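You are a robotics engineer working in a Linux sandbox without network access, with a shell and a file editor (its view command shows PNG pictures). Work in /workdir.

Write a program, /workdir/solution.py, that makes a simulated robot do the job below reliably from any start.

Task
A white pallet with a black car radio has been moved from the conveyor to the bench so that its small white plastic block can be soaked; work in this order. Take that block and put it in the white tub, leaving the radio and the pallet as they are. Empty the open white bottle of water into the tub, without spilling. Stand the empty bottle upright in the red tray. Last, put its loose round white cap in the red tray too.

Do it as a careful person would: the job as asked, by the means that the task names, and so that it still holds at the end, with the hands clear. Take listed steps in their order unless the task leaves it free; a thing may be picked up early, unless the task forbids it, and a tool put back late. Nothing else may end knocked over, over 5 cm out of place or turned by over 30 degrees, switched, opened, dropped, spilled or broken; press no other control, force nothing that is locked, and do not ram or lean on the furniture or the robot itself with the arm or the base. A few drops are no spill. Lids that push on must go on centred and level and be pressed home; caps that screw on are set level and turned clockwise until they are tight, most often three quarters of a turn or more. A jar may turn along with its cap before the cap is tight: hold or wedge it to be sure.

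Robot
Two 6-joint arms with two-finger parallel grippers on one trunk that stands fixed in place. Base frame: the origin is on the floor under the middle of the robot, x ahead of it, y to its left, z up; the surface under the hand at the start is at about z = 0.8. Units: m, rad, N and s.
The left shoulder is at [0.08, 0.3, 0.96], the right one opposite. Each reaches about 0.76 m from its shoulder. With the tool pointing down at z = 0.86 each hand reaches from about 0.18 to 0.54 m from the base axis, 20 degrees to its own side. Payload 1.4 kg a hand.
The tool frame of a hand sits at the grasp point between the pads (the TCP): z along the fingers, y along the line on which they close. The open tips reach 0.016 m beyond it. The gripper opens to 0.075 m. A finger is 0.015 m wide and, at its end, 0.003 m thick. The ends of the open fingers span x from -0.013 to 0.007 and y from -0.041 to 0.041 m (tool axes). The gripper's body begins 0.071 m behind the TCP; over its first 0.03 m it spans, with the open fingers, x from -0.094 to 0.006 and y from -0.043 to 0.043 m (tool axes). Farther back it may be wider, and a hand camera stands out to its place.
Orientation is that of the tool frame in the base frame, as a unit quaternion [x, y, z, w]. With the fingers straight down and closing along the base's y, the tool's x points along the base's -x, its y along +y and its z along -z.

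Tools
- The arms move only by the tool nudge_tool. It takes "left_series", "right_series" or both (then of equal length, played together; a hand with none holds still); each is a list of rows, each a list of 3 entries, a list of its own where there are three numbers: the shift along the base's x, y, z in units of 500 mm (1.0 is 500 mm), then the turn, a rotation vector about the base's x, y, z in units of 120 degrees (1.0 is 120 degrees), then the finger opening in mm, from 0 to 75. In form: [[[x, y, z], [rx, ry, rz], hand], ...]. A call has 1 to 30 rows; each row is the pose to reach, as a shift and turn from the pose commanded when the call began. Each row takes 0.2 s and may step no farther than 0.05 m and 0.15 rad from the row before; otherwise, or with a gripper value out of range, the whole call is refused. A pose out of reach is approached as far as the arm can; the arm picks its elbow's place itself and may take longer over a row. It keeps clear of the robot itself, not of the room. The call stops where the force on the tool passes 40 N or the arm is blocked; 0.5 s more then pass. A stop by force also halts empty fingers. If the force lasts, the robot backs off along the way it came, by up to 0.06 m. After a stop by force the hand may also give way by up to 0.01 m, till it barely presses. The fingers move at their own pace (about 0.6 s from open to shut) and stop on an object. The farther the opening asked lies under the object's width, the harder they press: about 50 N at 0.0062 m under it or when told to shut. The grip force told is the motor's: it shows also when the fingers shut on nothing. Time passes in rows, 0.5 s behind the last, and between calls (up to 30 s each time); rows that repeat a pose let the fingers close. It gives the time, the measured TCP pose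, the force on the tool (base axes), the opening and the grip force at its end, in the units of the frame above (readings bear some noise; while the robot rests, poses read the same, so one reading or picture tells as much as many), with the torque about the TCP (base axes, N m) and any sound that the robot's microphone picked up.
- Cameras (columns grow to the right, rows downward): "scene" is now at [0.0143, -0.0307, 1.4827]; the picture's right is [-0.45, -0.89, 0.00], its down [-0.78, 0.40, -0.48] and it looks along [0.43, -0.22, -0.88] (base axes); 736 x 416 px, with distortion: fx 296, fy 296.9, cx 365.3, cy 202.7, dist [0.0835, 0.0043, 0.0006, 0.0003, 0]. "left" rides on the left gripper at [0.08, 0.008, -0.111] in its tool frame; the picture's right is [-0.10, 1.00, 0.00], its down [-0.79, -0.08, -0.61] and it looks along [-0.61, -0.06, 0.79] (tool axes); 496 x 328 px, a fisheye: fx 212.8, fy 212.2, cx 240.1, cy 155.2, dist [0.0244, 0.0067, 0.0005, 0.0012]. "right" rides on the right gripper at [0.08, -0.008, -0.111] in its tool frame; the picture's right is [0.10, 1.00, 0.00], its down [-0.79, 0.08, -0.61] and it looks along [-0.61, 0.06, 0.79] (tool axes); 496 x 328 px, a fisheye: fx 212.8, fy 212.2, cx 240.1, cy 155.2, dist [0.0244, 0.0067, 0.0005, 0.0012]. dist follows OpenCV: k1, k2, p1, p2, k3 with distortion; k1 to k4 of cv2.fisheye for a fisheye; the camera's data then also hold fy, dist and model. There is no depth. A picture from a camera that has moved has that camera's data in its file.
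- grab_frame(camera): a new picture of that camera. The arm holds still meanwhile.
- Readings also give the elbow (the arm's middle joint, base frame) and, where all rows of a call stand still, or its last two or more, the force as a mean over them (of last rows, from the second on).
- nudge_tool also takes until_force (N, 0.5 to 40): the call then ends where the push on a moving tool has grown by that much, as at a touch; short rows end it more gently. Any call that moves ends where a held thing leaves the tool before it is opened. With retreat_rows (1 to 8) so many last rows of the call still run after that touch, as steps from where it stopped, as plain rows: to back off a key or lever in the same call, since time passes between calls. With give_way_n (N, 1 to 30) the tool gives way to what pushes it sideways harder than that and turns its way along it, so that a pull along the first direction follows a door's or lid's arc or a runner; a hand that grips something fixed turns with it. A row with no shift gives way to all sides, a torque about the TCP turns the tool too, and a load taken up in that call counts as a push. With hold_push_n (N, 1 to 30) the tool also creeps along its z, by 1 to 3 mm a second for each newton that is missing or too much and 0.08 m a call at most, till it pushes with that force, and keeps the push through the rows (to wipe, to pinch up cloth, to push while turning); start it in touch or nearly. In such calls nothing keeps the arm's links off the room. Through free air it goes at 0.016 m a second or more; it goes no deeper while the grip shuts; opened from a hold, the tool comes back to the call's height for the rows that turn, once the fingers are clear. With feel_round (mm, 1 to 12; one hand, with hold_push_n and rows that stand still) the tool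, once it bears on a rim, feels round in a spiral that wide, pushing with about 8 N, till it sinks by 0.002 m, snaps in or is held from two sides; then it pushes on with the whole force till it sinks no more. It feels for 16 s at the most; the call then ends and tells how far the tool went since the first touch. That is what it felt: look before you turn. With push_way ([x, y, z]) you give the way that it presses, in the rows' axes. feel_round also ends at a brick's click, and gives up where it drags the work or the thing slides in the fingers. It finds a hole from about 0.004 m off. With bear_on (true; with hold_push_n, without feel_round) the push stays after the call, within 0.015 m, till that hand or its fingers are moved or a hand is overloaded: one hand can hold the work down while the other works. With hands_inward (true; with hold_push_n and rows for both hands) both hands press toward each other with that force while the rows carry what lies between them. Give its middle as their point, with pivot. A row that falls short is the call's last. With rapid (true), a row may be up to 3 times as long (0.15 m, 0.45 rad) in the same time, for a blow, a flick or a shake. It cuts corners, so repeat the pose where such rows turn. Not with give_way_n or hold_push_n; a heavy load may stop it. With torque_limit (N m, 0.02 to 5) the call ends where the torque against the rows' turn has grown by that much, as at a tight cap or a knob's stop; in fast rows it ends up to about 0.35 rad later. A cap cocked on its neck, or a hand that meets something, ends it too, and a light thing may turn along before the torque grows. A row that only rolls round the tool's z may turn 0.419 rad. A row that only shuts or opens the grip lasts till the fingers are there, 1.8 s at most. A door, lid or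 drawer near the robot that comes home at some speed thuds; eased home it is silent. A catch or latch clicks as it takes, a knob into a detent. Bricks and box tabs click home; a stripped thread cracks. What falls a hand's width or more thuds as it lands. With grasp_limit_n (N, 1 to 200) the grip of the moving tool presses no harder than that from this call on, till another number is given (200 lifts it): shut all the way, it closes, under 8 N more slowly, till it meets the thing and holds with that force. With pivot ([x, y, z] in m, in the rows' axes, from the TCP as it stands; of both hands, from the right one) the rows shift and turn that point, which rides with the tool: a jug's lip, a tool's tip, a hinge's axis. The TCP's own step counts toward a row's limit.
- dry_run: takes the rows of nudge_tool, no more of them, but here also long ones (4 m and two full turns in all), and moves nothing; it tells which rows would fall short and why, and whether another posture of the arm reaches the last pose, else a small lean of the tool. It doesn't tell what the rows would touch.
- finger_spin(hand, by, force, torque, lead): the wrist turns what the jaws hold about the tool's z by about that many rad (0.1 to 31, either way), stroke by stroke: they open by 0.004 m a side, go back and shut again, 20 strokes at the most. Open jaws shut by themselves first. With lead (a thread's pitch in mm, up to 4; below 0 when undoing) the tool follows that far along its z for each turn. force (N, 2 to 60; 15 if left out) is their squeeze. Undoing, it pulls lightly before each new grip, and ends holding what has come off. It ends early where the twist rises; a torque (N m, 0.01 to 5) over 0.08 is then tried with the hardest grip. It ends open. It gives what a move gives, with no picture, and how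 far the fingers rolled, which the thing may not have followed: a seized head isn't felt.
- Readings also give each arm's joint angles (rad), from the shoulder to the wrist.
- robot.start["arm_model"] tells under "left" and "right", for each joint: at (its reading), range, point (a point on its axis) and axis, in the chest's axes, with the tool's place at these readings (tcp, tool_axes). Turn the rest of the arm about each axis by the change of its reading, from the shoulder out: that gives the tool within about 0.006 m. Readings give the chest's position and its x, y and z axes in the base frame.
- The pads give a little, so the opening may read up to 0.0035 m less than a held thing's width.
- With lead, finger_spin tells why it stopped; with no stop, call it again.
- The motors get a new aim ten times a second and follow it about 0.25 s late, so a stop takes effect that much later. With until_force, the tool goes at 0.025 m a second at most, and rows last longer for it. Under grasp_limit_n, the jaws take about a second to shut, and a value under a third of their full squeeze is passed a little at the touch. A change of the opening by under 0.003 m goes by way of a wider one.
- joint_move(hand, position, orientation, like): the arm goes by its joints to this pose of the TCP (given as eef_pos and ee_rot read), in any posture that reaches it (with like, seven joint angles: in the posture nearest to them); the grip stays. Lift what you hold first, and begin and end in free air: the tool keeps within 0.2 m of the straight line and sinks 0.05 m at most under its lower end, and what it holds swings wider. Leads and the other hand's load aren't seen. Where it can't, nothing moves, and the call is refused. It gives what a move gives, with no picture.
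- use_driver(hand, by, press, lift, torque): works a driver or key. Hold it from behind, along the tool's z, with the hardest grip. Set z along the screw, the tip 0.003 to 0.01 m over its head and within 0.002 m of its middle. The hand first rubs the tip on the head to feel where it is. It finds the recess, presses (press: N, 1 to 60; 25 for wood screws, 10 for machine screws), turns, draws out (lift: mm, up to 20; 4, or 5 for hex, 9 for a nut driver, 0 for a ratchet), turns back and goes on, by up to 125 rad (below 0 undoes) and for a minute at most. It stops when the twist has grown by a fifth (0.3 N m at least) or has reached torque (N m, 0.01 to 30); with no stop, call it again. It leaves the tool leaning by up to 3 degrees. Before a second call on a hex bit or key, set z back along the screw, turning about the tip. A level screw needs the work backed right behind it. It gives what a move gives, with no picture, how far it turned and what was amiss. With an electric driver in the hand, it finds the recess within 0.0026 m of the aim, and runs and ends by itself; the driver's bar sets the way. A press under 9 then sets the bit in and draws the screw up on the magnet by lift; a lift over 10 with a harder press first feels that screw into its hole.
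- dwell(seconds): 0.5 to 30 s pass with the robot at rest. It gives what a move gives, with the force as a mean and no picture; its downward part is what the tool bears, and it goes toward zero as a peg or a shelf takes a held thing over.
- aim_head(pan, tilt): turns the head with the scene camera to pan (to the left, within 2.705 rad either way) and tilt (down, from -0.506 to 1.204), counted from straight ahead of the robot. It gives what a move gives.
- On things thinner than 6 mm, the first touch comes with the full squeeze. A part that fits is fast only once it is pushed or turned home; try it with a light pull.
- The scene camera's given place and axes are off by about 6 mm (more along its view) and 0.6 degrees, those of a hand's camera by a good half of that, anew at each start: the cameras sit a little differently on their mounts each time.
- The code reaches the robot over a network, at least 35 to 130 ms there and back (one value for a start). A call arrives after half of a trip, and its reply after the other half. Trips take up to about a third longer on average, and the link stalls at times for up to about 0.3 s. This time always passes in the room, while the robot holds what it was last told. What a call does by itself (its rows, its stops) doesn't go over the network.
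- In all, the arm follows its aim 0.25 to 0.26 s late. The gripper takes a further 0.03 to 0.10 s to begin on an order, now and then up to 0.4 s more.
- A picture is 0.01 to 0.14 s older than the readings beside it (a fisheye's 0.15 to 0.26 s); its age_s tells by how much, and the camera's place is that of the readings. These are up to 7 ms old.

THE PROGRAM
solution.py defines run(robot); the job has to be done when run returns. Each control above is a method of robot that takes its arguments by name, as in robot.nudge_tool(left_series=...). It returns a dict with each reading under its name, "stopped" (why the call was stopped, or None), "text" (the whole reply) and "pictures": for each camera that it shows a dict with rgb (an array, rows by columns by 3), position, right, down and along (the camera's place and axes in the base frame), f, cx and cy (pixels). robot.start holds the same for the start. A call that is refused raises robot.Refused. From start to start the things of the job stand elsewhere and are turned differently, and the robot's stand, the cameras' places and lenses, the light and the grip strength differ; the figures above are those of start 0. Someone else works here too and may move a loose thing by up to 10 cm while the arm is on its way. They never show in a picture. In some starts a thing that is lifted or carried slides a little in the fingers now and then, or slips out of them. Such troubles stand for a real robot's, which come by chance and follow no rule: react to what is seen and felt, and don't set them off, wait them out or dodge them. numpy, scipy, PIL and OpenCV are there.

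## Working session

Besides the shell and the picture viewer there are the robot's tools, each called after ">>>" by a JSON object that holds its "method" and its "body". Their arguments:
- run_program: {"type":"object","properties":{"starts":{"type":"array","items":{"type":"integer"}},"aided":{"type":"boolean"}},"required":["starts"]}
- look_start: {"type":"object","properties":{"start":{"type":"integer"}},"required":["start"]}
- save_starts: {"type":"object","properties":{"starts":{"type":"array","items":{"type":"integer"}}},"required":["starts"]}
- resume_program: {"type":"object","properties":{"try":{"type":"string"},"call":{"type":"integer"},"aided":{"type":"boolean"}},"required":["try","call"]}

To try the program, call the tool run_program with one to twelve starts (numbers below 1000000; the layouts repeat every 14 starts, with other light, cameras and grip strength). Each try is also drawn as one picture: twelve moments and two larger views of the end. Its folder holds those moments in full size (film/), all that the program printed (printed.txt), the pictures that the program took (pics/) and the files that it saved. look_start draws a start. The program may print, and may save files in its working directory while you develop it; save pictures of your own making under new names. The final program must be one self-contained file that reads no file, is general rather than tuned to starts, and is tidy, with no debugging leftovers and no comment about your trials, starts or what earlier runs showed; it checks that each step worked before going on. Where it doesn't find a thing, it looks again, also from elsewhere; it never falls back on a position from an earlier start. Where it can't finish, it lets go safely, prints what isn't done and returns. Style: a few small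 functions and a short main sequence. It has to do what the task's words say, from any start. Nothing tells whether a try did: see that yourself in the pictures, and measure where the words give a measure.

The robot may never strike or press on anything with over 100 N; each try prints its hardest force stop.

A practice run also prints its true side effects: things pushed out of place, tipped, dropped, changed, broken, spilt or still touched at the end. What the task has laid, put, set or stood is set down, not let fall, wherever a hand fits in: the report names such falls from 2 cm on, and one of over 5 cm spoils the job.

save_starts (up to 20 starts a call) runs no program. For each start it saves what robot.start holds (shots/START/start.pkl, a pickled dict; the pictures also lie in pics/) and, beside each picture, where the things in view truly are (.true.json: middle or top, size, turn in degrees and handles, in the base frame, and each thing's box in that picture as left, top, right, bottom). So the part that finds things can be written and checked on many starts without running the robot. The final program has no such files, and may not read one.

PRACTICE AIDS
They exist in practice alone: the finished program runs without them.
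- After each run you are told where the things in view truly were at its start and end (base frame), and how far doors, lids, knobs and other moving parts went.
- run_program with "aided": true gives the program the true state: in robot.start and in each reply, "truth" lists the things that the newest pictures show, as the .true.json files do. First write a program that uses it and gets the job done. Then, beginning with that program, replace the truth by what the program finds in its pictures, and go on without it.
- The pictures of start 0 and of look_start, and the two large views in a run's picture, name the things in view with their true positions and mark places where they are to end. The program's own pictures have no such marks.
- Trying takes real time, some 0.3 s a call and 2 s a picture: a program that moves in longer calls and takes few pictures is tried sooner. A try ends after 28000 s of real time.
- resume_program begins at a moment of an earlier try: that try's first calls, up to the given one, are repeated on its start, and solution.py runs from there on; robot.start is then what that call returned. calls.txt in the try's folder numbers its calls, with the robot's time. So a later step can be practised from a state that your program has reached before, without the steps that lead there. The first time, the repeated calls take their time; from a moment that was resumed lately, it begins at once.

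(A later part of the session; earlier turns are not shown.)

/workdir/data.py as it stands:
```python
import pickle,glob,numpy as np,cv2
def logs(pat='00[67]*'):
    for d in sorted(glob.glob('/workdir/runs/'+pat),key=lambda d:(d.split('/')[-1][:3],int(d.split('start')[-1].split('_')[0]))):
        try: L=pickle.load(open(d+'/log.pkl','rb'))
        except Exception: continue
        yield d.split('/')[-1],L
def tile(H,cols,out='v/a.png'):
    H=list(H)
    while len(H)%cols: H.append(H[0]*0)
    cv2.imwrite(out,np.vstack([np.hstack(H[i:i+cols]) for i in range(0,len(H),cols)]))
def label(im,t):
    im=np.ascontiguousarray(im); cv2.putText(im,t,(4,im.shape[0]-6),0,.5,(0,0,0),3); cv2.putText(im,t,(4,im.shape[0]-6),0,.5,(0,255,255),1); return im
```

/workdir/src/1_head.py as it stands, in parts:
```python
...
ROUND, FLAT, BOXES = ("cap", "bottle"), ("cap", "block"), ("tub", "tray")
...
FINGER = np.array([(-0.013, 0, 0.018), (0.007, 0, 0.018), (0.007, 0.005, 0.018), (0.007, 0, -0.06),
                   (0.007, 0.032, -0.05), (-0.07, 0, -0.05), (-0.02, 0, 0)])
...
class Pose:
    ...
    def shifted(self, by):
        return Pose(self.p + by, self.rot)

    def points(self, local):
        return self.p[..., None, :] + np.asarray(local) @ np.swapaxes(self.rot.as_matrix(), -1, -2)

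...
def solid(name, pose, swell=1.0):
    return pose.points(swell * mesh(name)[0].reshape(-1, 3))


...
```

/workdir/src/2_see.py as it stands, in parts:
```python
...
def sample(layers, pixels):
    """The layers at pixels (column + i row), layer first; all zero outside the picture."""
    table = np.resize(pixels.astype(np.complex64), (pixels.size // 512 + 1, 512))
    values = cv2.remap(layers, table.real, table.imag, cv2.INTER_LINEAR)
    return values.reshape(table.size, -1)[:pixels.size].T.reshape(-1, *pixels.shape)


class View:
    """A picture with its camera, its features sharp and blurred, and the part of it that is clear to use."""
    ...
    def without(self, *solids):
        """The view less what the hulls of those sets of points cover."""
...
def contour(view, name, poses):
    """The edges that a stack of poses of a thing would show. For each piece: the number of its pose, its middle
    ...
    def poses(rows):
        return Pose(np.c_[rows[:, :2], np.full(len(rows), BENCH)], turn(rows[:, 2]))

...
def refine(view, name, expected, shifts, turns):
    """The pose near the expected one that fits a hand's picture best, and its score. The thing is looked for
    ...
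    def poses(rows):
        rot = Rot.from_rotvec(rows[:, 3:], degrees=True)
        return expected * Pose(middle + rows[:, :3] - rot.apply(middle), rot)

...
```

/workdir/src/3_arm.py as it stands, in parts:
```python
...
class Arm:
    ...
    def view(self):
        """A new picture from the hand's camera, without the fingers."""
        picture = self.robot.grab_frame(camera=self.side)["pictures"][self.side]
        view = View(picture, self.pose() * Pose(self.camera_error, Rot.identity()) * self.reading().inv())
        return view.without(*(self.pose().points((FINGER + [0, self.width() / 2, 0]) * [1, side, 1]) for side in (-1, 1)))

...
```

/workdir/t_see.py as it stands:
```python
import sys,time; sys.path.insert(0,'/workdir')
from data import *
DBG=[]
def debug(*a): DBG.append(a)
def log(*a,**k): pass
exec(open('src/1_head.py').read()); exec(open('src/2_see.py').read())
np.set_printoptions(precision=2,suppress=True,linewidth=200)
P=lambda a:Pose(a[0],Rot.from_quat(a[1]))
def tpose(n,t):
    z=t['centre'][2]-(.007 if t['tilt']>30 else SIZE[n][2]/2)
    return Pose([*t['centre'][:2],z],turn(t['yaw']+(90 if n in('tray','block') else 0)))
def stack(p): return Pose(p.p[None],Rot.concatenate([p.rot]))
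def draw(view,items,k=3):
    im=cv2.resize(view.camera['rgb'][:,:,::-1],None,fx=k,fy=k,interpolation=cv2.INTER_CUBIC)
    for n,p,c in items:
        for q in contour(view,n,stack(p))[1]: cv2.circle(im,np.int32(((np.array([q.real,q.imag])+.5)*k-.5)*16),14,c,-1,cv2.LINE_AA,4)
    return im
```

```bash
cd /workdir; grep -v "search\|travel" runs/010_start17/debug.txt | cut -c1-200 | sed -n 1,60p; cat > t_show.py <<'E'
exec(open('t_see.py').read())
run=sys.argv[1]; idx=sys.argv[2:]
for n,L in logs(run):
    if not idx: print(n,[(i,l['tag'],l['name'],round(l['clock'])) for i,l in enumerate(L)]); continue
    H=[]
    for i in map(int,idx):
        l=L[i]; v=View(l['pic']); items=[(l['name'],P(l[k]),c) for k,c in(('expected',(0,0,255)),('seen',(0,255,0))) if l[k]]
        im=draw(v,items,1) if im_ok(l) else None
        H.append(label(im,f"{i} {l['tag']} {l['name']} {l['clock']:.0f} {l['score'] or 0:.2f}"))
    tile(H,min(3,len(H)))
E
sed -i 's/im=draw(v,items,1) if im_ok(l) else None/im=draw(v,items,1) if l["pic"]["model"]=="fisheye" else cv2.resize(l["pic"]["rgb"][110:274,244:492,::-1],(496,328),interpolation=cv2.INTER_CUBIC)/' t_show.py; python3 t_show.py 010_start17
```

```text
  [0.0] camera 1.28 [-0.7 -2.3 -3.2]
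  [0.0] camera 0.74 [-2.5  2.   2.7]
  [8.2] survey {'tub': (array([ 0.593, -0.077]), 8), 'bottle': (array([ 0.636, -0.211]), -2), 'tray': (array([ 0.519, -0.294]), 90), 'cap': (array([0.46 , 0.005]), 1), 'block': (array([0.513, 0.148]),
  [8.2] take block left merit 0.023 heading 1 lean 45
  [24.0] sight block 1.15 change [5.7 0.5 1.2] offset [5.7 0.5 1.2] twist [ 0.733  0.038 -0.641]
  [26.5] sight block 1.03 change [-0.7 -2.4  0.3] offset [ 5.  -1.9  1.6] twist [ 0.6  3.9 -0.7]
  [28.9] reach [ 2.6 -1.4  2.6]
  [29.6] reach [ 0.791  0.48  -0.072]
  [31.7] closed [ 0.991  1.38  -0.872] 0.0493
  [33.3] reach [ -6.2   1.6 -12.8]
  [34.0] release merit 0.012 heading -58 lean 46
  [39.8] held 0.74 [-1.  -1.6  1.9] [ 0.1  8.8 -0.2]
  [39.8] sight tub 1.15 change [ 0.5 -0.7 -5.1] offset [ 5.5 -2.7 -3.5] twist [ 0.289  1.341 -1.1  ]
  [43.4] reach [ 2.3 -0.5  5.4]
  [44.2] reach [ 0.666 -0.068 -1.123]
  [45.4] foot [ 0.605 -0.079  0.812] [-0.8  0.3 -3.1]
  [46.8] TRUTH block [0.597, -0.069, 0.82] -> [0.596, -0.07, 0.813] 0
  [48.6] reach [ -0.7   1.3 -18.6]
  [53.2] reach [ 2.3 -4.8 11.9]
  [57.8] survey {'tub': (array([ 0.593, -0.076]), 8), 'bottle': (array([ 0.636, -0.211]), 9), 'tray': (array([ 0.519, -0.293]), 90), 'cap': (array([0.46 , 0.005]), 1), 'block': (array([ 0.611, -0.076]
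  [66.7] survey {'tub': (array([ 0.593, -0.076]), 8), 'bottle': (array([ 0.636, -0.211]), 9), 'tray': (array([ 0.519, -0.293]), 90), 'cap': (array([0.46 , 0.005]), 18), 'block': (array([ 0.612, -0.076
  [66.7] take bottle right merit 0.024 heading 40 lean 59
  [79.8] sight bottle 0.52 change [ 1.8 -8.7 16.4] offset [  7.2 -11.3  12.9] twist [ 1.9 -1.2 -3.2]
  [82.1] sight bottle 0.48 change [ 0.8 -3.1 -3.9] offset [  8.1 -14.4   9. ] twist [ 1.3 -1.9 -3.9]
  [84.8] sight bottle 0.36 change [1.3 5.3 2.9] offset [ 9.4 -9.1 11.9] twist [ 1.1 -2.1 -3.2]
  [84.8] TROUBLE the bottle is not where it was
  [94.5] survey {'tub': (array([ 0.593, -0.076]), 8), 'bottle': (array([ 0.636, -0.211]), 9), 'tray': (array([ 0.519, -0.294]), 91), 'cap': (array([0.46 , 0.005]), 0), 'block': (array([ 0.611, -0.077]
  [94.5] take bottle right merit 0.025 heading 40 lean 59
  [108.3] sight bottle 0.52 change [2.1 2.2 2.7] offset [ 10.1 -12.2  11.6] twist [ 1.2 -1.2 -3.6]
  [111.3] sight bottle 0.28 change [-2.1  2.7  1.1] offset [ 8.1 -9.5 12.7] twist [ 1.1 -0.7 -3.2]
  [111.3] TROUBLE the bottle is not where it was
  [121.1] survey {'tub': (array([ 0.593, -0.076]), 8), 'bottle': (array([ 0.636, -0.211]), -13), 'tray': (array([ 0.519, -0.295]), 91), 'cap': (array([0.46 , 0.005]), 1), 'block': (array([ 0.611, -0.0
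  [121.1] take bottle right merit 0.025 heading 40 lean 59
  [136.2] sight bottle 0.51 change [1.7 0.9 2.7] offset [ 11.8 -11.3  14.3] twist [ 1.   0.8 -3.8]
  [139.3] sight bottle 0.31 change [-7.2 -1.7 -0.1] offset [  4.6 -13.   14.2] twist [ 0.6  1.4 -3.5]
  [139.3] TROUBLE the bottle is not where it was
  [149.0] survey {'tub': (array([ 0.592, -0.076]), 8), 'bottle': (array([ 0.636, -0.211]), -2), 'tray': (array([ 0.519, -0.295]), 91), 'cap': (array([0.46 , 0.005]), 1), 'block': (array([ 0.611, -0.07
  [149.0] take bottle right merit 0.025 heading 40 lean 59
  [163.7] sight bottle 0.49 change [0.9 1.4 3. ] offset [12.7 -9.9 17.3] twist [ 1.3  1.8 -3.5]
  [166.7] sight bottle 0.26 change [-2.9  2.  -1.2] offset [ 9.8 -7.9 16.1] twist [ 1.5  1.7 -3.6]
  [166.7] TROUBLE the bottle is not where it was
  [176.6] survey {'tub': (array([ 0.593, -0.076]), 8), 'bottle': (array([ 0.637, -0.211]), -13), 'tray': (array([ 0.519, -0.295]), 91), 'cap': (array([0.46 , 0.005]), 16), 'block': (array([ 0.611, -0.
  [176.6] take bottle right merit 0.025 heading 40 lean 59
  [190.8] sight bottle 0.47 change [1.2 1.7 0.7] offset [13.9 -8.2 18. ] twist [ 1.9  2.9 -3.2]
  [190.8] TROUBLE the bottle is not where it was
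  [201.0] survey {'tub': (array([ 0.593, -0.076]), 8), 'bottle': (array([ 0.636, -0.211]), -2), 'tray': (array([ 0.519, -0.295]), 91), 'cap': (array([0.46 , 0.005]), 1), 'block': (array([ 0.611, -0.07
  [201.0] take bottle right merit 0.025 heading 40 lean 59
  [214.7] sight bottle 0.47 change [-0.5  2.8  0.8] offset [12.2 -7.1 18.2] twist [ 2.1  2.9 -2.6]
  [217.5] sight bottle 0.2 change [-12.   -4.9  -2.1] offset [  0.2 -11.9  16.1] twist [ 1.8  3.7 -2.1]
  [217.5] TROUBLE the bottle is not where it was
  [227.2] survey {'tub': (array([ 0.593, -0.076]), 8), 'bottle': (array([ 0.636, -0.211]), -2), 'tray': (array([ 0.519, -0.295]), 91), 'cap': (array([0.46 , 0.005]), 11), 'block': (array([ 0.611, -0.0
010_start17 [(0, 'survey', None, 8), (1, 'sight', 'block', 24), (2, 'sight', 'block', 26), (3, 'final', 'block', 30), (4, 'sight', 'tub', 40), (5, 'released', None, 47), (6, 'survey', None, 58), (7, 'survey', None, 67), (8, 'sight', 'bottle', 80), (9, 'sight', 'bottle', 82), (10, 'sight', 'bottle', 85), (11, 'released', None, 87), (12, 'survey', None, 94), (13, 'sight', 'bottle', 108), (14, 'sight', 'bottle', 111), (15, 'released', None, 114), (16, 'survey', None, 121), (17, 'sight', 'bottle', 136), (18, 'sight', 'bottle', 139), (19, 'released', None, 142), (20, 'survey', None, 149), (21, 'sight', 'bottle', 164), (22, 'sight', 'bottle', 167), (23, 'released', None, 169), (24, 'survey', None, 177), (25, 'sight', 'bottle', 191), (26, 'released', None, 194), (27, 'survey', None, 201), (28, 'sight', 'bottle', 215), (29, 'sight', 'bottle', 218), (30, 'released', None, 220), (31, 'survey', None, 227)]
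```

```bash
cd /workdir && python3 t_show.py 010_start17 8 9 10 13 14 29; grep -h "sight bottle" runs/010_start{0,11,15}/debug.txt | cut -c1-140
```

```text
  [76.7] sight bottle 0.57 change [ 6.5 -3.9  5.7] offset [ 5.6 -5.1  2.5] twist [ 4.  -2.1 -3.5]
  [79.2] sight bottle 0.59 change [ 1.4  1.  -2.4] offset [ 7.  -4.   0.2] twist [ 3.9 -1.9 -3.6]
  [82.1] sight bottle 0.77 change [-2.   1.2 -0. ] offset [ 5.  -2.8  0.2] twist [ 4.5 -1.2 -4.3]
  [84.6] sight bottle 0.71 change [-5.5  1.5 -2.1] offset [-0.5 -1.3 -1.9] twist [ 4.2 -0.4 -4.2]
  [112.9] sight bottle 0.54 change [12.1 -0.3  4.8] offset [11.6 -1.6  2.9] twist [ 6.1 -0.6 -2.4]
  [115.4] sight bottle 0.66 change [-2.  -0.5 -2.5] offset [ 9.6 -2.   0.3] twist [ 5.9 -1.2 -2.6]
  [118.5] sight bottle 0.71 change [-5.  -0.8 -0.8] offset [ 4.6 -2.8 -0.5] twist [ 5.3 -0.5 -4.2]
  [121.3] sight bottle 0.74 change [-0.238  1.274  0.611] offset [ 4.3 -1.5  0.2] twist [ 5.2 -0.  -4. ]
  [83.1] sight bottle 0.57 change [ -9.6 -16.7  20.1] offset [-16.7 -13.9   7.5] twist [-0.2 -2.1  2.7]
  [85.7] sight bottle 0.77 change [-2.6 -0.3 -0.5] offset [-19.3 -14.2   6.9] twist [ 0.1 -2.8  2.3]
  [88.4] sight bottle 0.88 change [-2.4 -1.3  0.2] offset [-21.7 -15.5   7.1] twist [ 0.3 -2.6  2.1]
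  [90.6] sight bottle 0.99 change [ 0.845 -1.287  0.283] offset [-20.9 -16.8   7.4] twist [ 0.  -2.1  1.7]
  [120.3] sight bottle 0.81 change [ 1.8  0.3 -1.5] offset [-19.  -16.5   5.9] twist [-0.7 -3.1  1.9]
  [123.5] sight bottle 0.85 change [-2.9 -1.2 -0.2] offset [-22.  -17.6   5.7] twist [-0.  -3.6  1.9]
  [125.9] sight bottle 0.92 change [ 0.121 -0.011  1.394] offset [-21.9 -17.6   7.1] twist [-0.2 -2.8  1.8]
  [158.3] sight bottle 0.78 change [1.2 2.2 0.5] offset [-20.6 -15.5   7.6] twist [ 0.4 -2.4  1.6]
  [161.8] sight bottle 0.98 change [-5.7  1.4  1.3] offset [-26.3 -14.1   8.9] twist [ 1.2 -1.1  1.9]
  [164.5] sight bottle 1.03 change [ 2.2 -3.1  2.1] offset [-24.1 -17.1  11. ] twist [ 1.4 -0.1  1.5]
  [75.6] sight bottle 0.56 change [ 6.4 12.2 -0.2] offset [7.6 6.2 1.9] twist [ 2.8  0.5 -1. ]
  [78.0] sight bottle 0.54 change [-0.8  3.1 -4.7] offset [ 6.7  9.3 -2.7] twist [ 2.9 -0.7 -1.5]
  [81.0] sight bottle 0.64 change [ 1.8 -2.7  3.9] offset [8.6 6.6 1.1] twist [ 3.7 -0.  -1.9]
  [83.4] sight bottle 0.7 change [-7.1  1.1 -3. ] offset [ 1.5  7.8 -1.8] twist [ 2.8 -0.8 -2.1]
```

View /workdir/v/a.png

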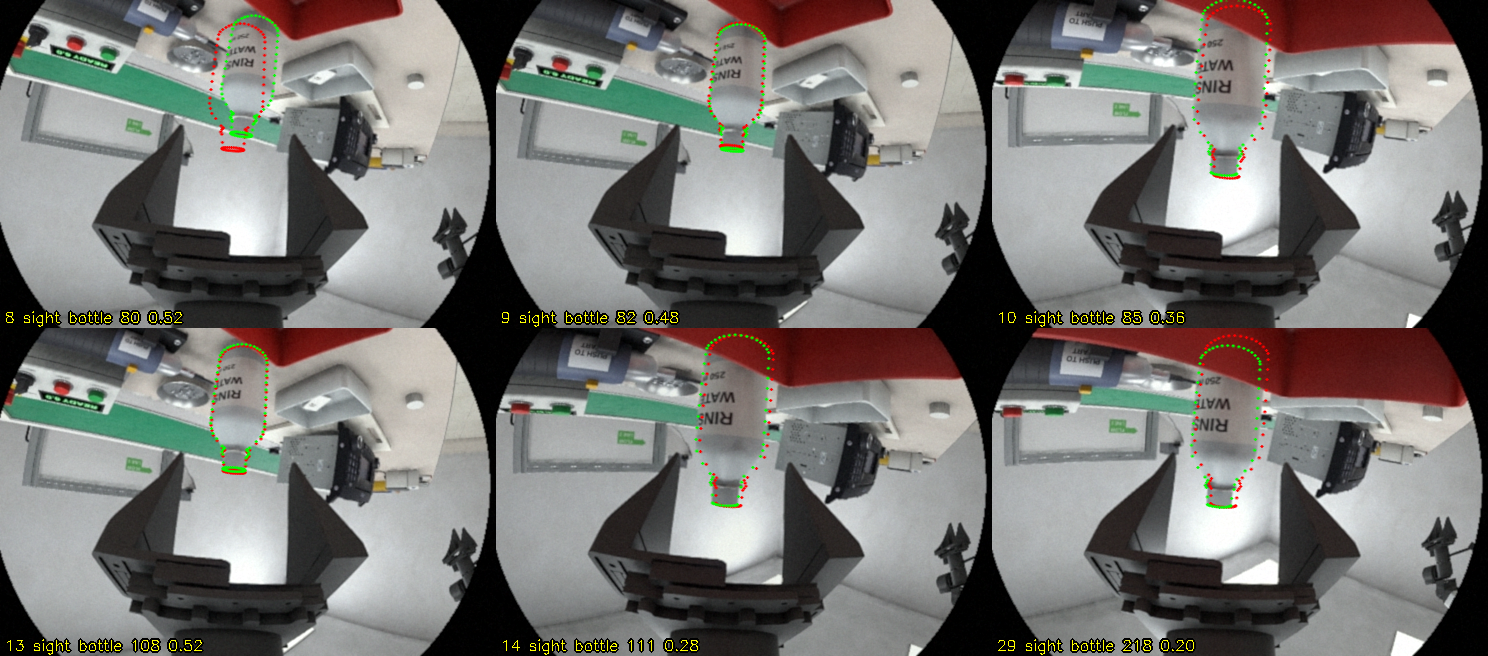

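```bash
cd /workdir && cat > t_bot.py <<'E'
exec(open('t_see.py').read())
src=open('src/2_see.py').read()
def parts(view,name,poses,blur=1):
    owner, middle, run, outer = contour(view, name, poses)
    out = 1j * run / (abs(run) + 1e-9)
    on, inside, outside = (sample(view.layers[blur], middle + away * blur * out) for away in (0, -2.2, 2.2))
    length = abs(run) * sample(view.clear, middle)[0]
    def mean(values, share=1):
        total, seen, whole = (np.bincount(owner, x * share, len(poses.p)) for x in (values * length, length, abs(run)))
        return total / np.maximum(seen, (0.45 if view.on_hand else 0.75) * whole + 1e-9)
    score = mean(np.minimum(((on[0] + 1j * on[1]) * out.conj()**2).real / 1.8, 1))
    tint = mean(np.tanh((inside[3] - outside[3]) / 0.035), outer)
    dark, gaudy = -1.3 - inside[2], 2 * np.hypot(inside[3], inside[4]) - 0.5
    return score,tint,mean(np.clip(4*dark,0,1),outer),mean(np.clip(4*gaudy,0,1),outer)
def mkview(l):
    v=View(l['pic'])
    if l.get('clear') is not None: v.clear=np.float32(l['clear'])
    else: v=v.without(*(P(l['hand']).points((FINGER + [0, l['width'] / 2, 0]) * [1, side, 1]) for side in (-1, 1)))
    return v
if __name__=='__main__':
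  for n,L in logs('0[01][078]*'):
    o=[]
    for i,l in enumerate(L):
        if l['tag']=='sight' and l['name']=='bottle' and len(o)<4:
            v=mkview(l); s,seen=refine(v,'bottle',P(l['seen']),[.008]*3,[2,2,2])
            o.append('%d: e%.2f t%.2f d%.2f g%.2f'%(i,*[x[0] for x in parts(v,'bottle',stack(seen))]))
    print(n,' | '.join(o))
E
OMP_NUM_THREADS=1 python3 t_bot.py
```

```text
Traceback (most recent call last):
  File "/workdir/t_bot.py", line 25, in <module>
    v=mkview(l); s,seen=refine(v,'bottle',P(l['seen']),[.008]*3,[2,2,2])
                                          ~^^^^^^^^^^^
  File "<string>", line 8, in <lambda>
TypeError: 'NoneType' object is not subscriptable
```

```bash
cd /workdir && sed -i "s/refine(v,'bottle',P(l\['seen'\]),\[.008\]\*3,\[2,2,2\])/refine(v,'bottle',*((P(l['seen']),[.008]*3,[2,2,2]) if l['seen'] else (tpose('bottle',l['truth']['bottle']),[.03,.03,.02],[5,5,5])))/" t_bot.py && OMP_NUM_THREADS=1 python3 t_bot.py
```

```text
007_start3 12: e0.53 t-0.02 d0.00 g0.01 | 13: e0.60 t0.15 d0.00 g0.00 | 14: e0.56 t0.36 d0.00 g0.00
007_start4 12: e0.49 t-0.05 d0.00 g0.00 | 13: e0.51 t0.39 d0.00 g0.00 | 14: e0.60 t0.31 d0.00 g0.00
007_start5 12: e0.44 t0.02 d0.00 g0.00 | 13: e0.56 t0.19 d0.00 g0.00 | 14: e0.61 t0.20 d0.00 g0.00
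007_start6 12: e0.71 t0.30 d0.00 g0.00 | 13: e0.73 t0.39 d0.00 g0.00 | 14: e0.66 t0.36 d0.00 g0.00
007_start7 12: e0.57 t0.27 d0.00 g0.00 | 13: e0.65 t0.29 d0.00 g0.00 | 14: e0.56 t0.29 d0.00 g0.00
007_start8 12: e0.50 t0.22 d0.00 g0.00 | 13: e0.61 t0.35 d0.00 g0.00 | 14: e0.58 t0.40 d0.00 g0.00
007_start9 15: e0.72 t0.01 d0.00 g0.00 | 16: e0.70 t-0.04 d0.00 g0.00 | 17: e0.75 t-0.05 d0.00 g0.00
007_start10 12: e0.67 t0.05 d0.00 g0.00 | 13: e0.62 t0.33 d0.00 g0.00 | 14: e0.72 t0.31 d0.00 g0.00
007_start11 12: e0.65 t0.23 d0.00 g0.00 | 13: e0.71 t0.56 d0.00 g0.00 | 14: e0.74 t0.56 d0.00 g0.00 | 17: e0.63 t0.15 d0.00 g0.00
007_start12 12: e0.68 t0.08 d0.00 g0.00 | 13: e0.70 t0.40 d0.00 g0.00 | 14: e0.82 t0.22 d0.00 g0.00
008_start0 18: e0.49 t0.27 d0.00 g0.00 | 19: e0.46 t0.23 d0.00 g0.00 | 20: e0.61 t0.37 d0.00 g0.00 | 21: e0.62 t0.31 d0.00 g0.00
008_start11 13: e0.58 t0.26 d0.00 g0.00 | 14: e0.55 t0.37 d0.00 g0.00 | 15: e0.73 t0.38 d0.00 g0.00 | 16: e0.72 t0.37 d0.00 g0.00
010_start0 8: e0.49 t0.29 d0.00 g0.00 | 9: e0.48 t0.23 d0.00 g0.00 | 10: e0.62 t0.32 d0.00 g0.00 | 11: e0.56 t0.33 d0.00 g0.00
010_start11 10: e0.53 t0.29 d0.00 g0.01 | 11: e0.63 t0.29 d0.00 g0.00 | 12: e0.64 t0.48 d0.00 g0.00 | 13: e0.72 t0.54 d0.00 g0.00
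010_start15 9: e0.47 t0.21 d0.00 g0.00 | 10: e0.50 t0.12 d0.00 g0.00 | 11: e0.54 t0.22 d0.00 g0.00 | 12: e0.58 t0.27 d0.00 g0.00
010_start17 8: e0.49 t0.19 d0.00 g0.00 | 9: e0.48 t0.16 d0.00 g0.07 | 10: e0.50 t0.14 d0.01 g0.20 | 13: e0.48 t0.23 d0.00 g0.07
```

```bash
cd /workdir && cat > t_bot2.py <<'E'
exec(open('t_bot.py').read().split("if __name__")[0])
def work(a):
    n,L=a; T=[];F=[]; rng=np.random.default_rng(int(n.split('start')[1]))
    for i,l in enumerate(L):
        if l['tag']=='sight' and l['name']=='bottle' and len(T)<4:
            v=mkview(l); tp=tpose('bottle',l['truth']['bottle']); exp=P(l['expected']) if l['seen'] else tp
            big={k:tpose(k,l['truth'][k]).shifted(exp.p-tp.p) for k in BOXES}
            d=lambda p:np.linalg.norm(p.p-v.position)
            v=v.without(*(solid(k,p,1.1) for k,p in big.items() if d(p)<d(exp)+.05))
            s,seen=refine(v,'bottle',exp,[.04,.04,.02],[6,6,7]); T.append('%.2f/%d'%(s,1000*np.linalg.norm(seen.p-(P(l['seen']) if l['seen'] else tp).p)))
            if len(T)==1:
              for a in np.arange(4)*np.pi/2+rng.random()*1.5:
                s2,seen2=refine(v,'bottle',exp.shifted(.09*np.array([np.cos(a),np.sin(a),0])),[.04,.04,.02],[6,6,7])
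                F.append('%.2f/%d'%(s2,1000*np.linalg.norm(seen2.p-seen.p)))
    return n+' T '+' '.join(T)+'   F '+' '.join(F)
from multiprocessing import Pool
for r in Pool(2).map(work,list(logs('0[01][078]*'))): print(r)
E
OMP_NUM_THREADS=1 python3 t_bot2.py
```

```text
007_start3 T 0.50/15 0.70/15 0.77/12   F 0.05/98 0.01/113 0.36/85 0.20/101
007_start4 T 0.44/15 0.69/10 0.73/14   F 0.12/134 0.37/130 -0.04/149 0.20/79
007_start5 T 0.44/11 0.64/12 0.70/10   F 0.02/80 0.26/109 0.18/140 0.11/52
007_start6 T 0.80/19 0.87/13 0.79/14   F 0.59/0 0.32/59 0.42/106 0.00/61
007_start7 T 0.69/10 0.77/7 0.70/6   F 0.11/86 0.40/50 0.32/131 0.40/0
007_start8 T 0.59/9 0.77/7 0.77/7   F 0.26/48 0.33/128 0.43/123 0.19/65
007_start9 T 0.73/4 0.67/3 0.73/3   F 0.30/80 0.40/107 0.25/73 0.14/75
007_start10 T 0.68/9 0.76/9 0.86/7   F 0.31/69 0.32/130 0.30/96 0.22/67
007_start11 T 0.73/14 0.97/13 1.00/10 0.69/13   F 0.50/10 0.30/68 0.47/113 0.10/114
007_start12 T 0.71/9 0.89/8 0.93/7   F 0.52/35 0.14/117 0.38/106 0.17/60
008_start0 T 0.56/0 0.58/1 0.79/1 0.77/1   F 0.09/61 0.27/127 0.26/104 0.18/97
008_start11 T 0.63/0 0.74/0 0.92/1 0.90/0   F 0.43/0 0.33/117 0.21/68 -0.09/126
010_start0 T 0.54/0 0.61/1 0.80/1 0.72/1   F 0.08/52 0.39/95 0.30/116 0.06/93
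010_start11 T 0.55/0 0.77/0 0.92/0 1.06/0   F 0.37/10 0.26/130 0.39/118 -0.01/122
010_start15 T 0.56/0 0.59/1 0.66/3 0.71/1   F 0.06/70 0.31/106 0.51/59 0.15/112
010_start17 T 0.51/3 0.56/7 0.70/2 0.61/8   F 0.05/111 0.22/106 0.08/120 0.04/101
```

```bash
cd /workdir && grep -v "search\|travel\|survey" runs/010_start11/debug.txt | cut -c1-170 | sed -n 3,62p
```

```text
  [8.1] take block left merit -0.005 heading 1 lean 45
  [24.0] sight block 1.28 change [ -9.3 -11.1  -9.5] offset [ -9.3 -11.1  -9.5] twist [-0.9  3.8  2.2]
  [26.0] sight block 1.32 change [-1.8 -4.2 -1. ] offset [-11.2 -15.4 -10.5] twist [-1.1  4.5  1.9]
  [28.4] sight block 1.3 change [-0.015 -0.059 -0.657] offset [-11.2 -15.4 -11.1] twist [-1.5  3.7  2. ]
  [30.8] reach [-1.19   1.328  0.128]
  [32.8] closed [-0.29   1.428 -0.072] 0.0493
  [34.2] release merit 0.014 heading -64 lean 43
  [39.8] held 1.03 [ 0.065 -1.145  0.329] [ 0.177 -1.323 -0.019]
  [39.8] sight tub 1.02 change [ 3.9 14.8  2.7] offset [-7.3 -0.6 -8.5] twist [3.5 5.3 0.7]
  [42.8] held 0.93 [-0.182 -0.197 -0.328] [-0.794 -1.158  0.011]
  [42.8] sight tub 1.02 change [ 0.2  3.4 -4.2] offset [ -7.1   2.8 -12.6] twist [3.4 5.3 1.1]
  [46.0] reach [ 3.7 -0.1 14.8]
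  [46.9] reach [ 1.  -1.3  7.7]
  [48.3] foot [ 0.57  -0.049  0.812] [-0.967 -0.01  -0.298]
  [49.6] TRUTH block [0.579, -0.037, 0.819] -> [0.579, -0.038, 0.813] 0
  [51.4] reach [ -1.    2.7 -20.4]
  [56.5] reach [ 1.8 -3.3 17.2]
  [69.8] take bottle right merit 0.026 heading 30 lean 59
  [83.1] sight bottle 0.57 change [ -9.6 -16.7  20.1] offset [-16.7 -13.9   7.5] twist [-0.2 -2.1  2.7]
  [85.7] sight bottle 0.77 change [-2.6 -0.3 -0.5] offset [-19.3 -14.2   6.9] twist [ 0.1 -2.8  2.3]
  [88.4] sight bottle 0.88 change [-2.4 -1.3  0.2] offset [-21.7 -15.5   7.1] twist [ 0.3 -2.6  2.1]
  [90.6] sight bottle 0.99 change [ 0.845 -1.287  0.283] offset [-20.9 -16.8   7.4] twist [ 0.  -2.1  1.7]
  [93.2] reach [3.1 2.2 2.1]
  [93.9] reach [ -5.   -0.5 -19.3]
  [93.9] TROUBLE the right hand does not get to its place
  [97.9] reach [ -2.2  -1.1 -13. ]
  [101.2] reach [ 4.5  0.9 14.5]
  [105.8] take bottle right merit 0.025 heading 30 lean 62
  [120.3] sight bottle 0.81 change [ 1.8  0.3 -1.5] offset [-19.  -16.5   5.9] twist [-0.7 -3.1  1.9]
  [123.5] sight bottle 0.85 change [-2.9 -1.2 -0.2] offset [-22.  -17.6   5.7] twist [-0.  -3.6  1.9]
  [125.9] sight bottle 0.92 change [ 0.121 -0.011  1.394] offset [-21.9 -17.6   7.1] twist [-0.2 -2.8  1.8]
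  [128.7] reach [ 0.595  0.99  -0.725]
  [130.5] closed [ 0.795  0.49  -0.425] 0.0575
  [133.3] TRUTH bottle [0.696, -0.045, 0.874] -> [0.716, -0.036, 0.874] 0
  [133.3] nudge_tool ['stopped in row 6 (right hand): the held thing left the tool; the commanded pose is now the measured one']
  [133.3] TROUBLE the bottle is not in the fingers
  [142.9] take bottle right merit 0.025 heading 40 lean 71
  [158.3] sight bottle 0.78 change [1.2 2.2 0.5] offset [-20.6 -15.5   7.6] twist [ 0.4 -2.4  1.6]
  [161.8] sight bottle 0.98 change [-5.7  1.4  1.3] offset [-26.3 -14.1   8.9] twist [ 1.2 -1.1  1.9]
  [164.5] sight bottle 1.03 change [ 2.2 -3.1  2.1] offset [-24.1 -17.1  11. ] twist [ 1.4 -0.1  1.5]
  [167.2] reach [-0.6 -0.2  3.1]
  [167.9] reach [0.342 0.341 0.043]
  [169.8] closed [0.242 0.341 0.143] 0.0582
  [171.5] reach [ -9.1  -2.5 -57.8]
  [172.9] look 60.0 33.2242739160278 -1 0.26 0.028193744439641608
  [175.5] reach [-0.9 -0.1 26.5]
  [179.7] held 0.93 [ 0.  -0.1  2.2] [-0.502  0.254 -0.293]
  [179.7] sight tub 1.08 change [ 5.4  0.6 -2.6] offset [-18.8 -16.5   8.4] twist [-0.1 -4.1  1.9]
  [179.7] pour -40.0 45 [0.16 0.13 0.12 0.11 0.1  0.1  0.11 0.11 0.11 0.12] 0.15999999999999998
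  [188.9] reach [ 1.  -0.4 -1.8]
  [188.9] held 0.66 [-0.678 -0.698 -0.435] [ 0.173 -0.004 -0.008]
  [188.9] entry 1.17 [ 3.   6.8 -1.7]
  [221.0] reach [ 2.4  4.1 12.8]
  [234.4] look -20.0 33.48174445342181 1 0.26 0.030223543780225955
  [245.6] held 0.87 [ 7.7 -0.2 -1.7] [ 0.1 -4.1  0.1]
  [245.6] sight tray 1.36 change [ 8.9 -0.3 -2.9] offset [ -9.9 -16.8   5.6] twist [-3.1 -2.6  2.1]
  [249.2] held 0.9 [ 0.266  0.046 -0.522] [-0.034 -0.262 -0.002]
  [249.2] sight tray 1.37 change [-1.312  0.932  0.408] offset [-11.2 -15.8   6. ] twist [-2.8 -2.9  2.5]
  [249.2] stand [np.float64(0.009), np.float64(0.008), np.float64(0.004), np.float64(0.005)]
  [260.2] reach [0.  0.2 2.3]
```

```bash
cd /workdir && cat > t_wide.py <<'E'
exec(open('t_bot.py').read().split("if __name__")[0])
def work(a):
    n,L=a; out=[]; prev=None
    for i,l in enumerate(L):
        first=l['tag']=='sight' and not(prev and prev['tag']=='sight' and prev['name']==l['name']); prev=l
        if first and l['seen'] is not None and len(out)<8:
            name=l['name']; v=mkview(l); tp=tpose(name,l['truth'][name]); exp=P(l['expected'])
            big={k:tpose(k,l['truth'][k]).shifted((exp.p-tp.p)*[1,1,0]) for k in BOXES if k!=name}
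            d=lambda p:np.linalg.norm(p.p-v.position)
            v=v.without(*(solid(k,p,1.1) for k,p in big.items() if d(p)<d(exp)+.05))
            s,seen=refine(v,name,exp,[.04,.04,.02],[6,6,7]); s2,seen2=refine(v,name,exp,[.1,.1,.02],[6,6,7])
            out.append('%s %.2f>%.2f>%.2f/%d/%d'%(name,l['score'],s,s2,1000*np.linalg.norm(seen.p-P(l['seen']).p),1000*np.linalg.norm(seen.p-seen2.p)))
    return n+' '+' | '.join(out)
from multiprocessing import Pool
for r in Pool(2).map(work,list(logs('0[01][08]*'))): print(r)
E
OMP_NUM_THREADS=1 python3 t_wide.py;  grep -v "search\|travel\|survey" runs/010_start11/debug.txt | cut -c1-170 | sed -n 63,100p
```

```text
008_start0 block 1.28>1.28>1.30/0/0 | block 1.34>1.34>1.35/0/0 | tub 1.02>1.02>1.02/0/0 | tub 1.03>1.03>1.03/0/0 | tub 0.75>0.75>0.69/0/14 | bottle 0.60>0.56>0.57/0/0 | tub 1.10>1.10>1.12/0/0 | tray 1.37>1.37>1.37/0/0
008_start11 block 1.28>1.28>1.28/0/0 | tub 0.97>0.97>0.97/0/0 | tub 1.13>1.13>1.13/0/0 | bottle 0.63>0.63>0.63/0/0 | tub 0.97>0.97>0.97/0/0 | tray 1.37>1.37>1.37/0/0 | cap 1.05>1.05>1.05/0/0 | tray 1.38>1.38>1.38/0/0
010_start0 block 1.35>1.35>1.35/0/0 | tub 1.03>1.03>1.03/0/0 | bottle 0.57>0.54>0.55/0/0 | bottle 0.54>0.54>0.54/0/0 | tub 0.96>0.96>0.96/0/0 | tray 1.39>1.39>1.39/0/0 | cap 1.10>1.10>1.11/0/0 | tray 1.27>1.27>1.27/0/0
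010_start11 block 1.28>1.28>1.28/0/0 | tub 1.02>1.02>1.03/0/0 | bottle 0.57>0.55>0.56/0/8 | bottle 0.81>0.79>0.79/3/0 | bottle 0.78>0.78>0.78/0/1 | tub 1.08>1.08>1.08/0/0 | tray 1.36>1.36>1.36/0/0 | cap 1.19>1.19>1.19/0/0
010_start15 block 1.35>1.35>1.36/0/0 | tub 1.12>1.12>1.13/0/0 | bottle 0.56>0.56>0.53/0/59 | tub 0.93>0.93>0.93/0/0 | tray 1.36>1.36>1.36/0/0 | cap 1.18>1.18>1.18/0/0 | tray 1.31>1.31>1.31/0/0
010_start17 block 1.15>1.15>1.15/0/0 | tub 1.15>1.15>1.15/0/0 | bottle 0.52>0.51>0.51/3/0 | bottle 0.52>0.61>0.61/8/0 | bottle 0.51>0.59>0.59/12/8 | bottle 0.49>0.62>0.63/5/0 | bottle 0.47>0.62>0.62/6/0 | bottle 0.47>0.60>0.61/9/0
  [261.7] reach [0.61  0.35  0.846]
  [262.9] foot [ 0.504 -0.304  0.806] [ 3.8 -1.1  6.5]
  [264.2] TRUTH bottle [0.507, -0.293, 0.88] -> [0.514, -0.292, 0.878] 0
  [266.1] reach [ -3.9   2.  -12.7]
  [281.3] take cap right merit 0.027 heading 5 lean 36
  [295.6] sight cap 1.19 change [-1.4  5.4 -2.4] offset [-12.5 -10.4   3.5] twist [-2.1 -1.5  2.9]
  [297.9] sight cap 1.13 change [-0.3  2.1  0.9] offset [-12.8  -8.4   4.5] twist [-2.2 -2.   2.5]
  [300.2] reach [-1.5 -1.8  2.6]
  [300.9] reach [-0.401 -0.566 -1.21 ]
  [303.2] closed [ 1.7  0.7 -0.3] 0.0286
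  [304.7] reach [ -1.4  -1.8 -15.2]
  [305.7] release merit 0.007 heading -57 lean 45
  [312.0] held 0.52 [ 3.9 -0.3 14.3] [-0.5 12.8  0.1]
  [312.0] sight tray 1.33 change [ 4.2  6.1 -1.3] offset [-8.6 -2.3  3.1] twist [-1.9 -0.4  4.3]
  [315.4] reach [ 0.254  0.32  -0.871]
  [316.6] foot [ 0.481 -0.247  0.811] [0.6 0.2 1.5]
  [317.7] TRUTH cap [0.487, -0.241, 0.821] -> [0.49, -0.243, 0.812] 0
  [319.5] reach [ -1.9  -1.5 -12.4]
```

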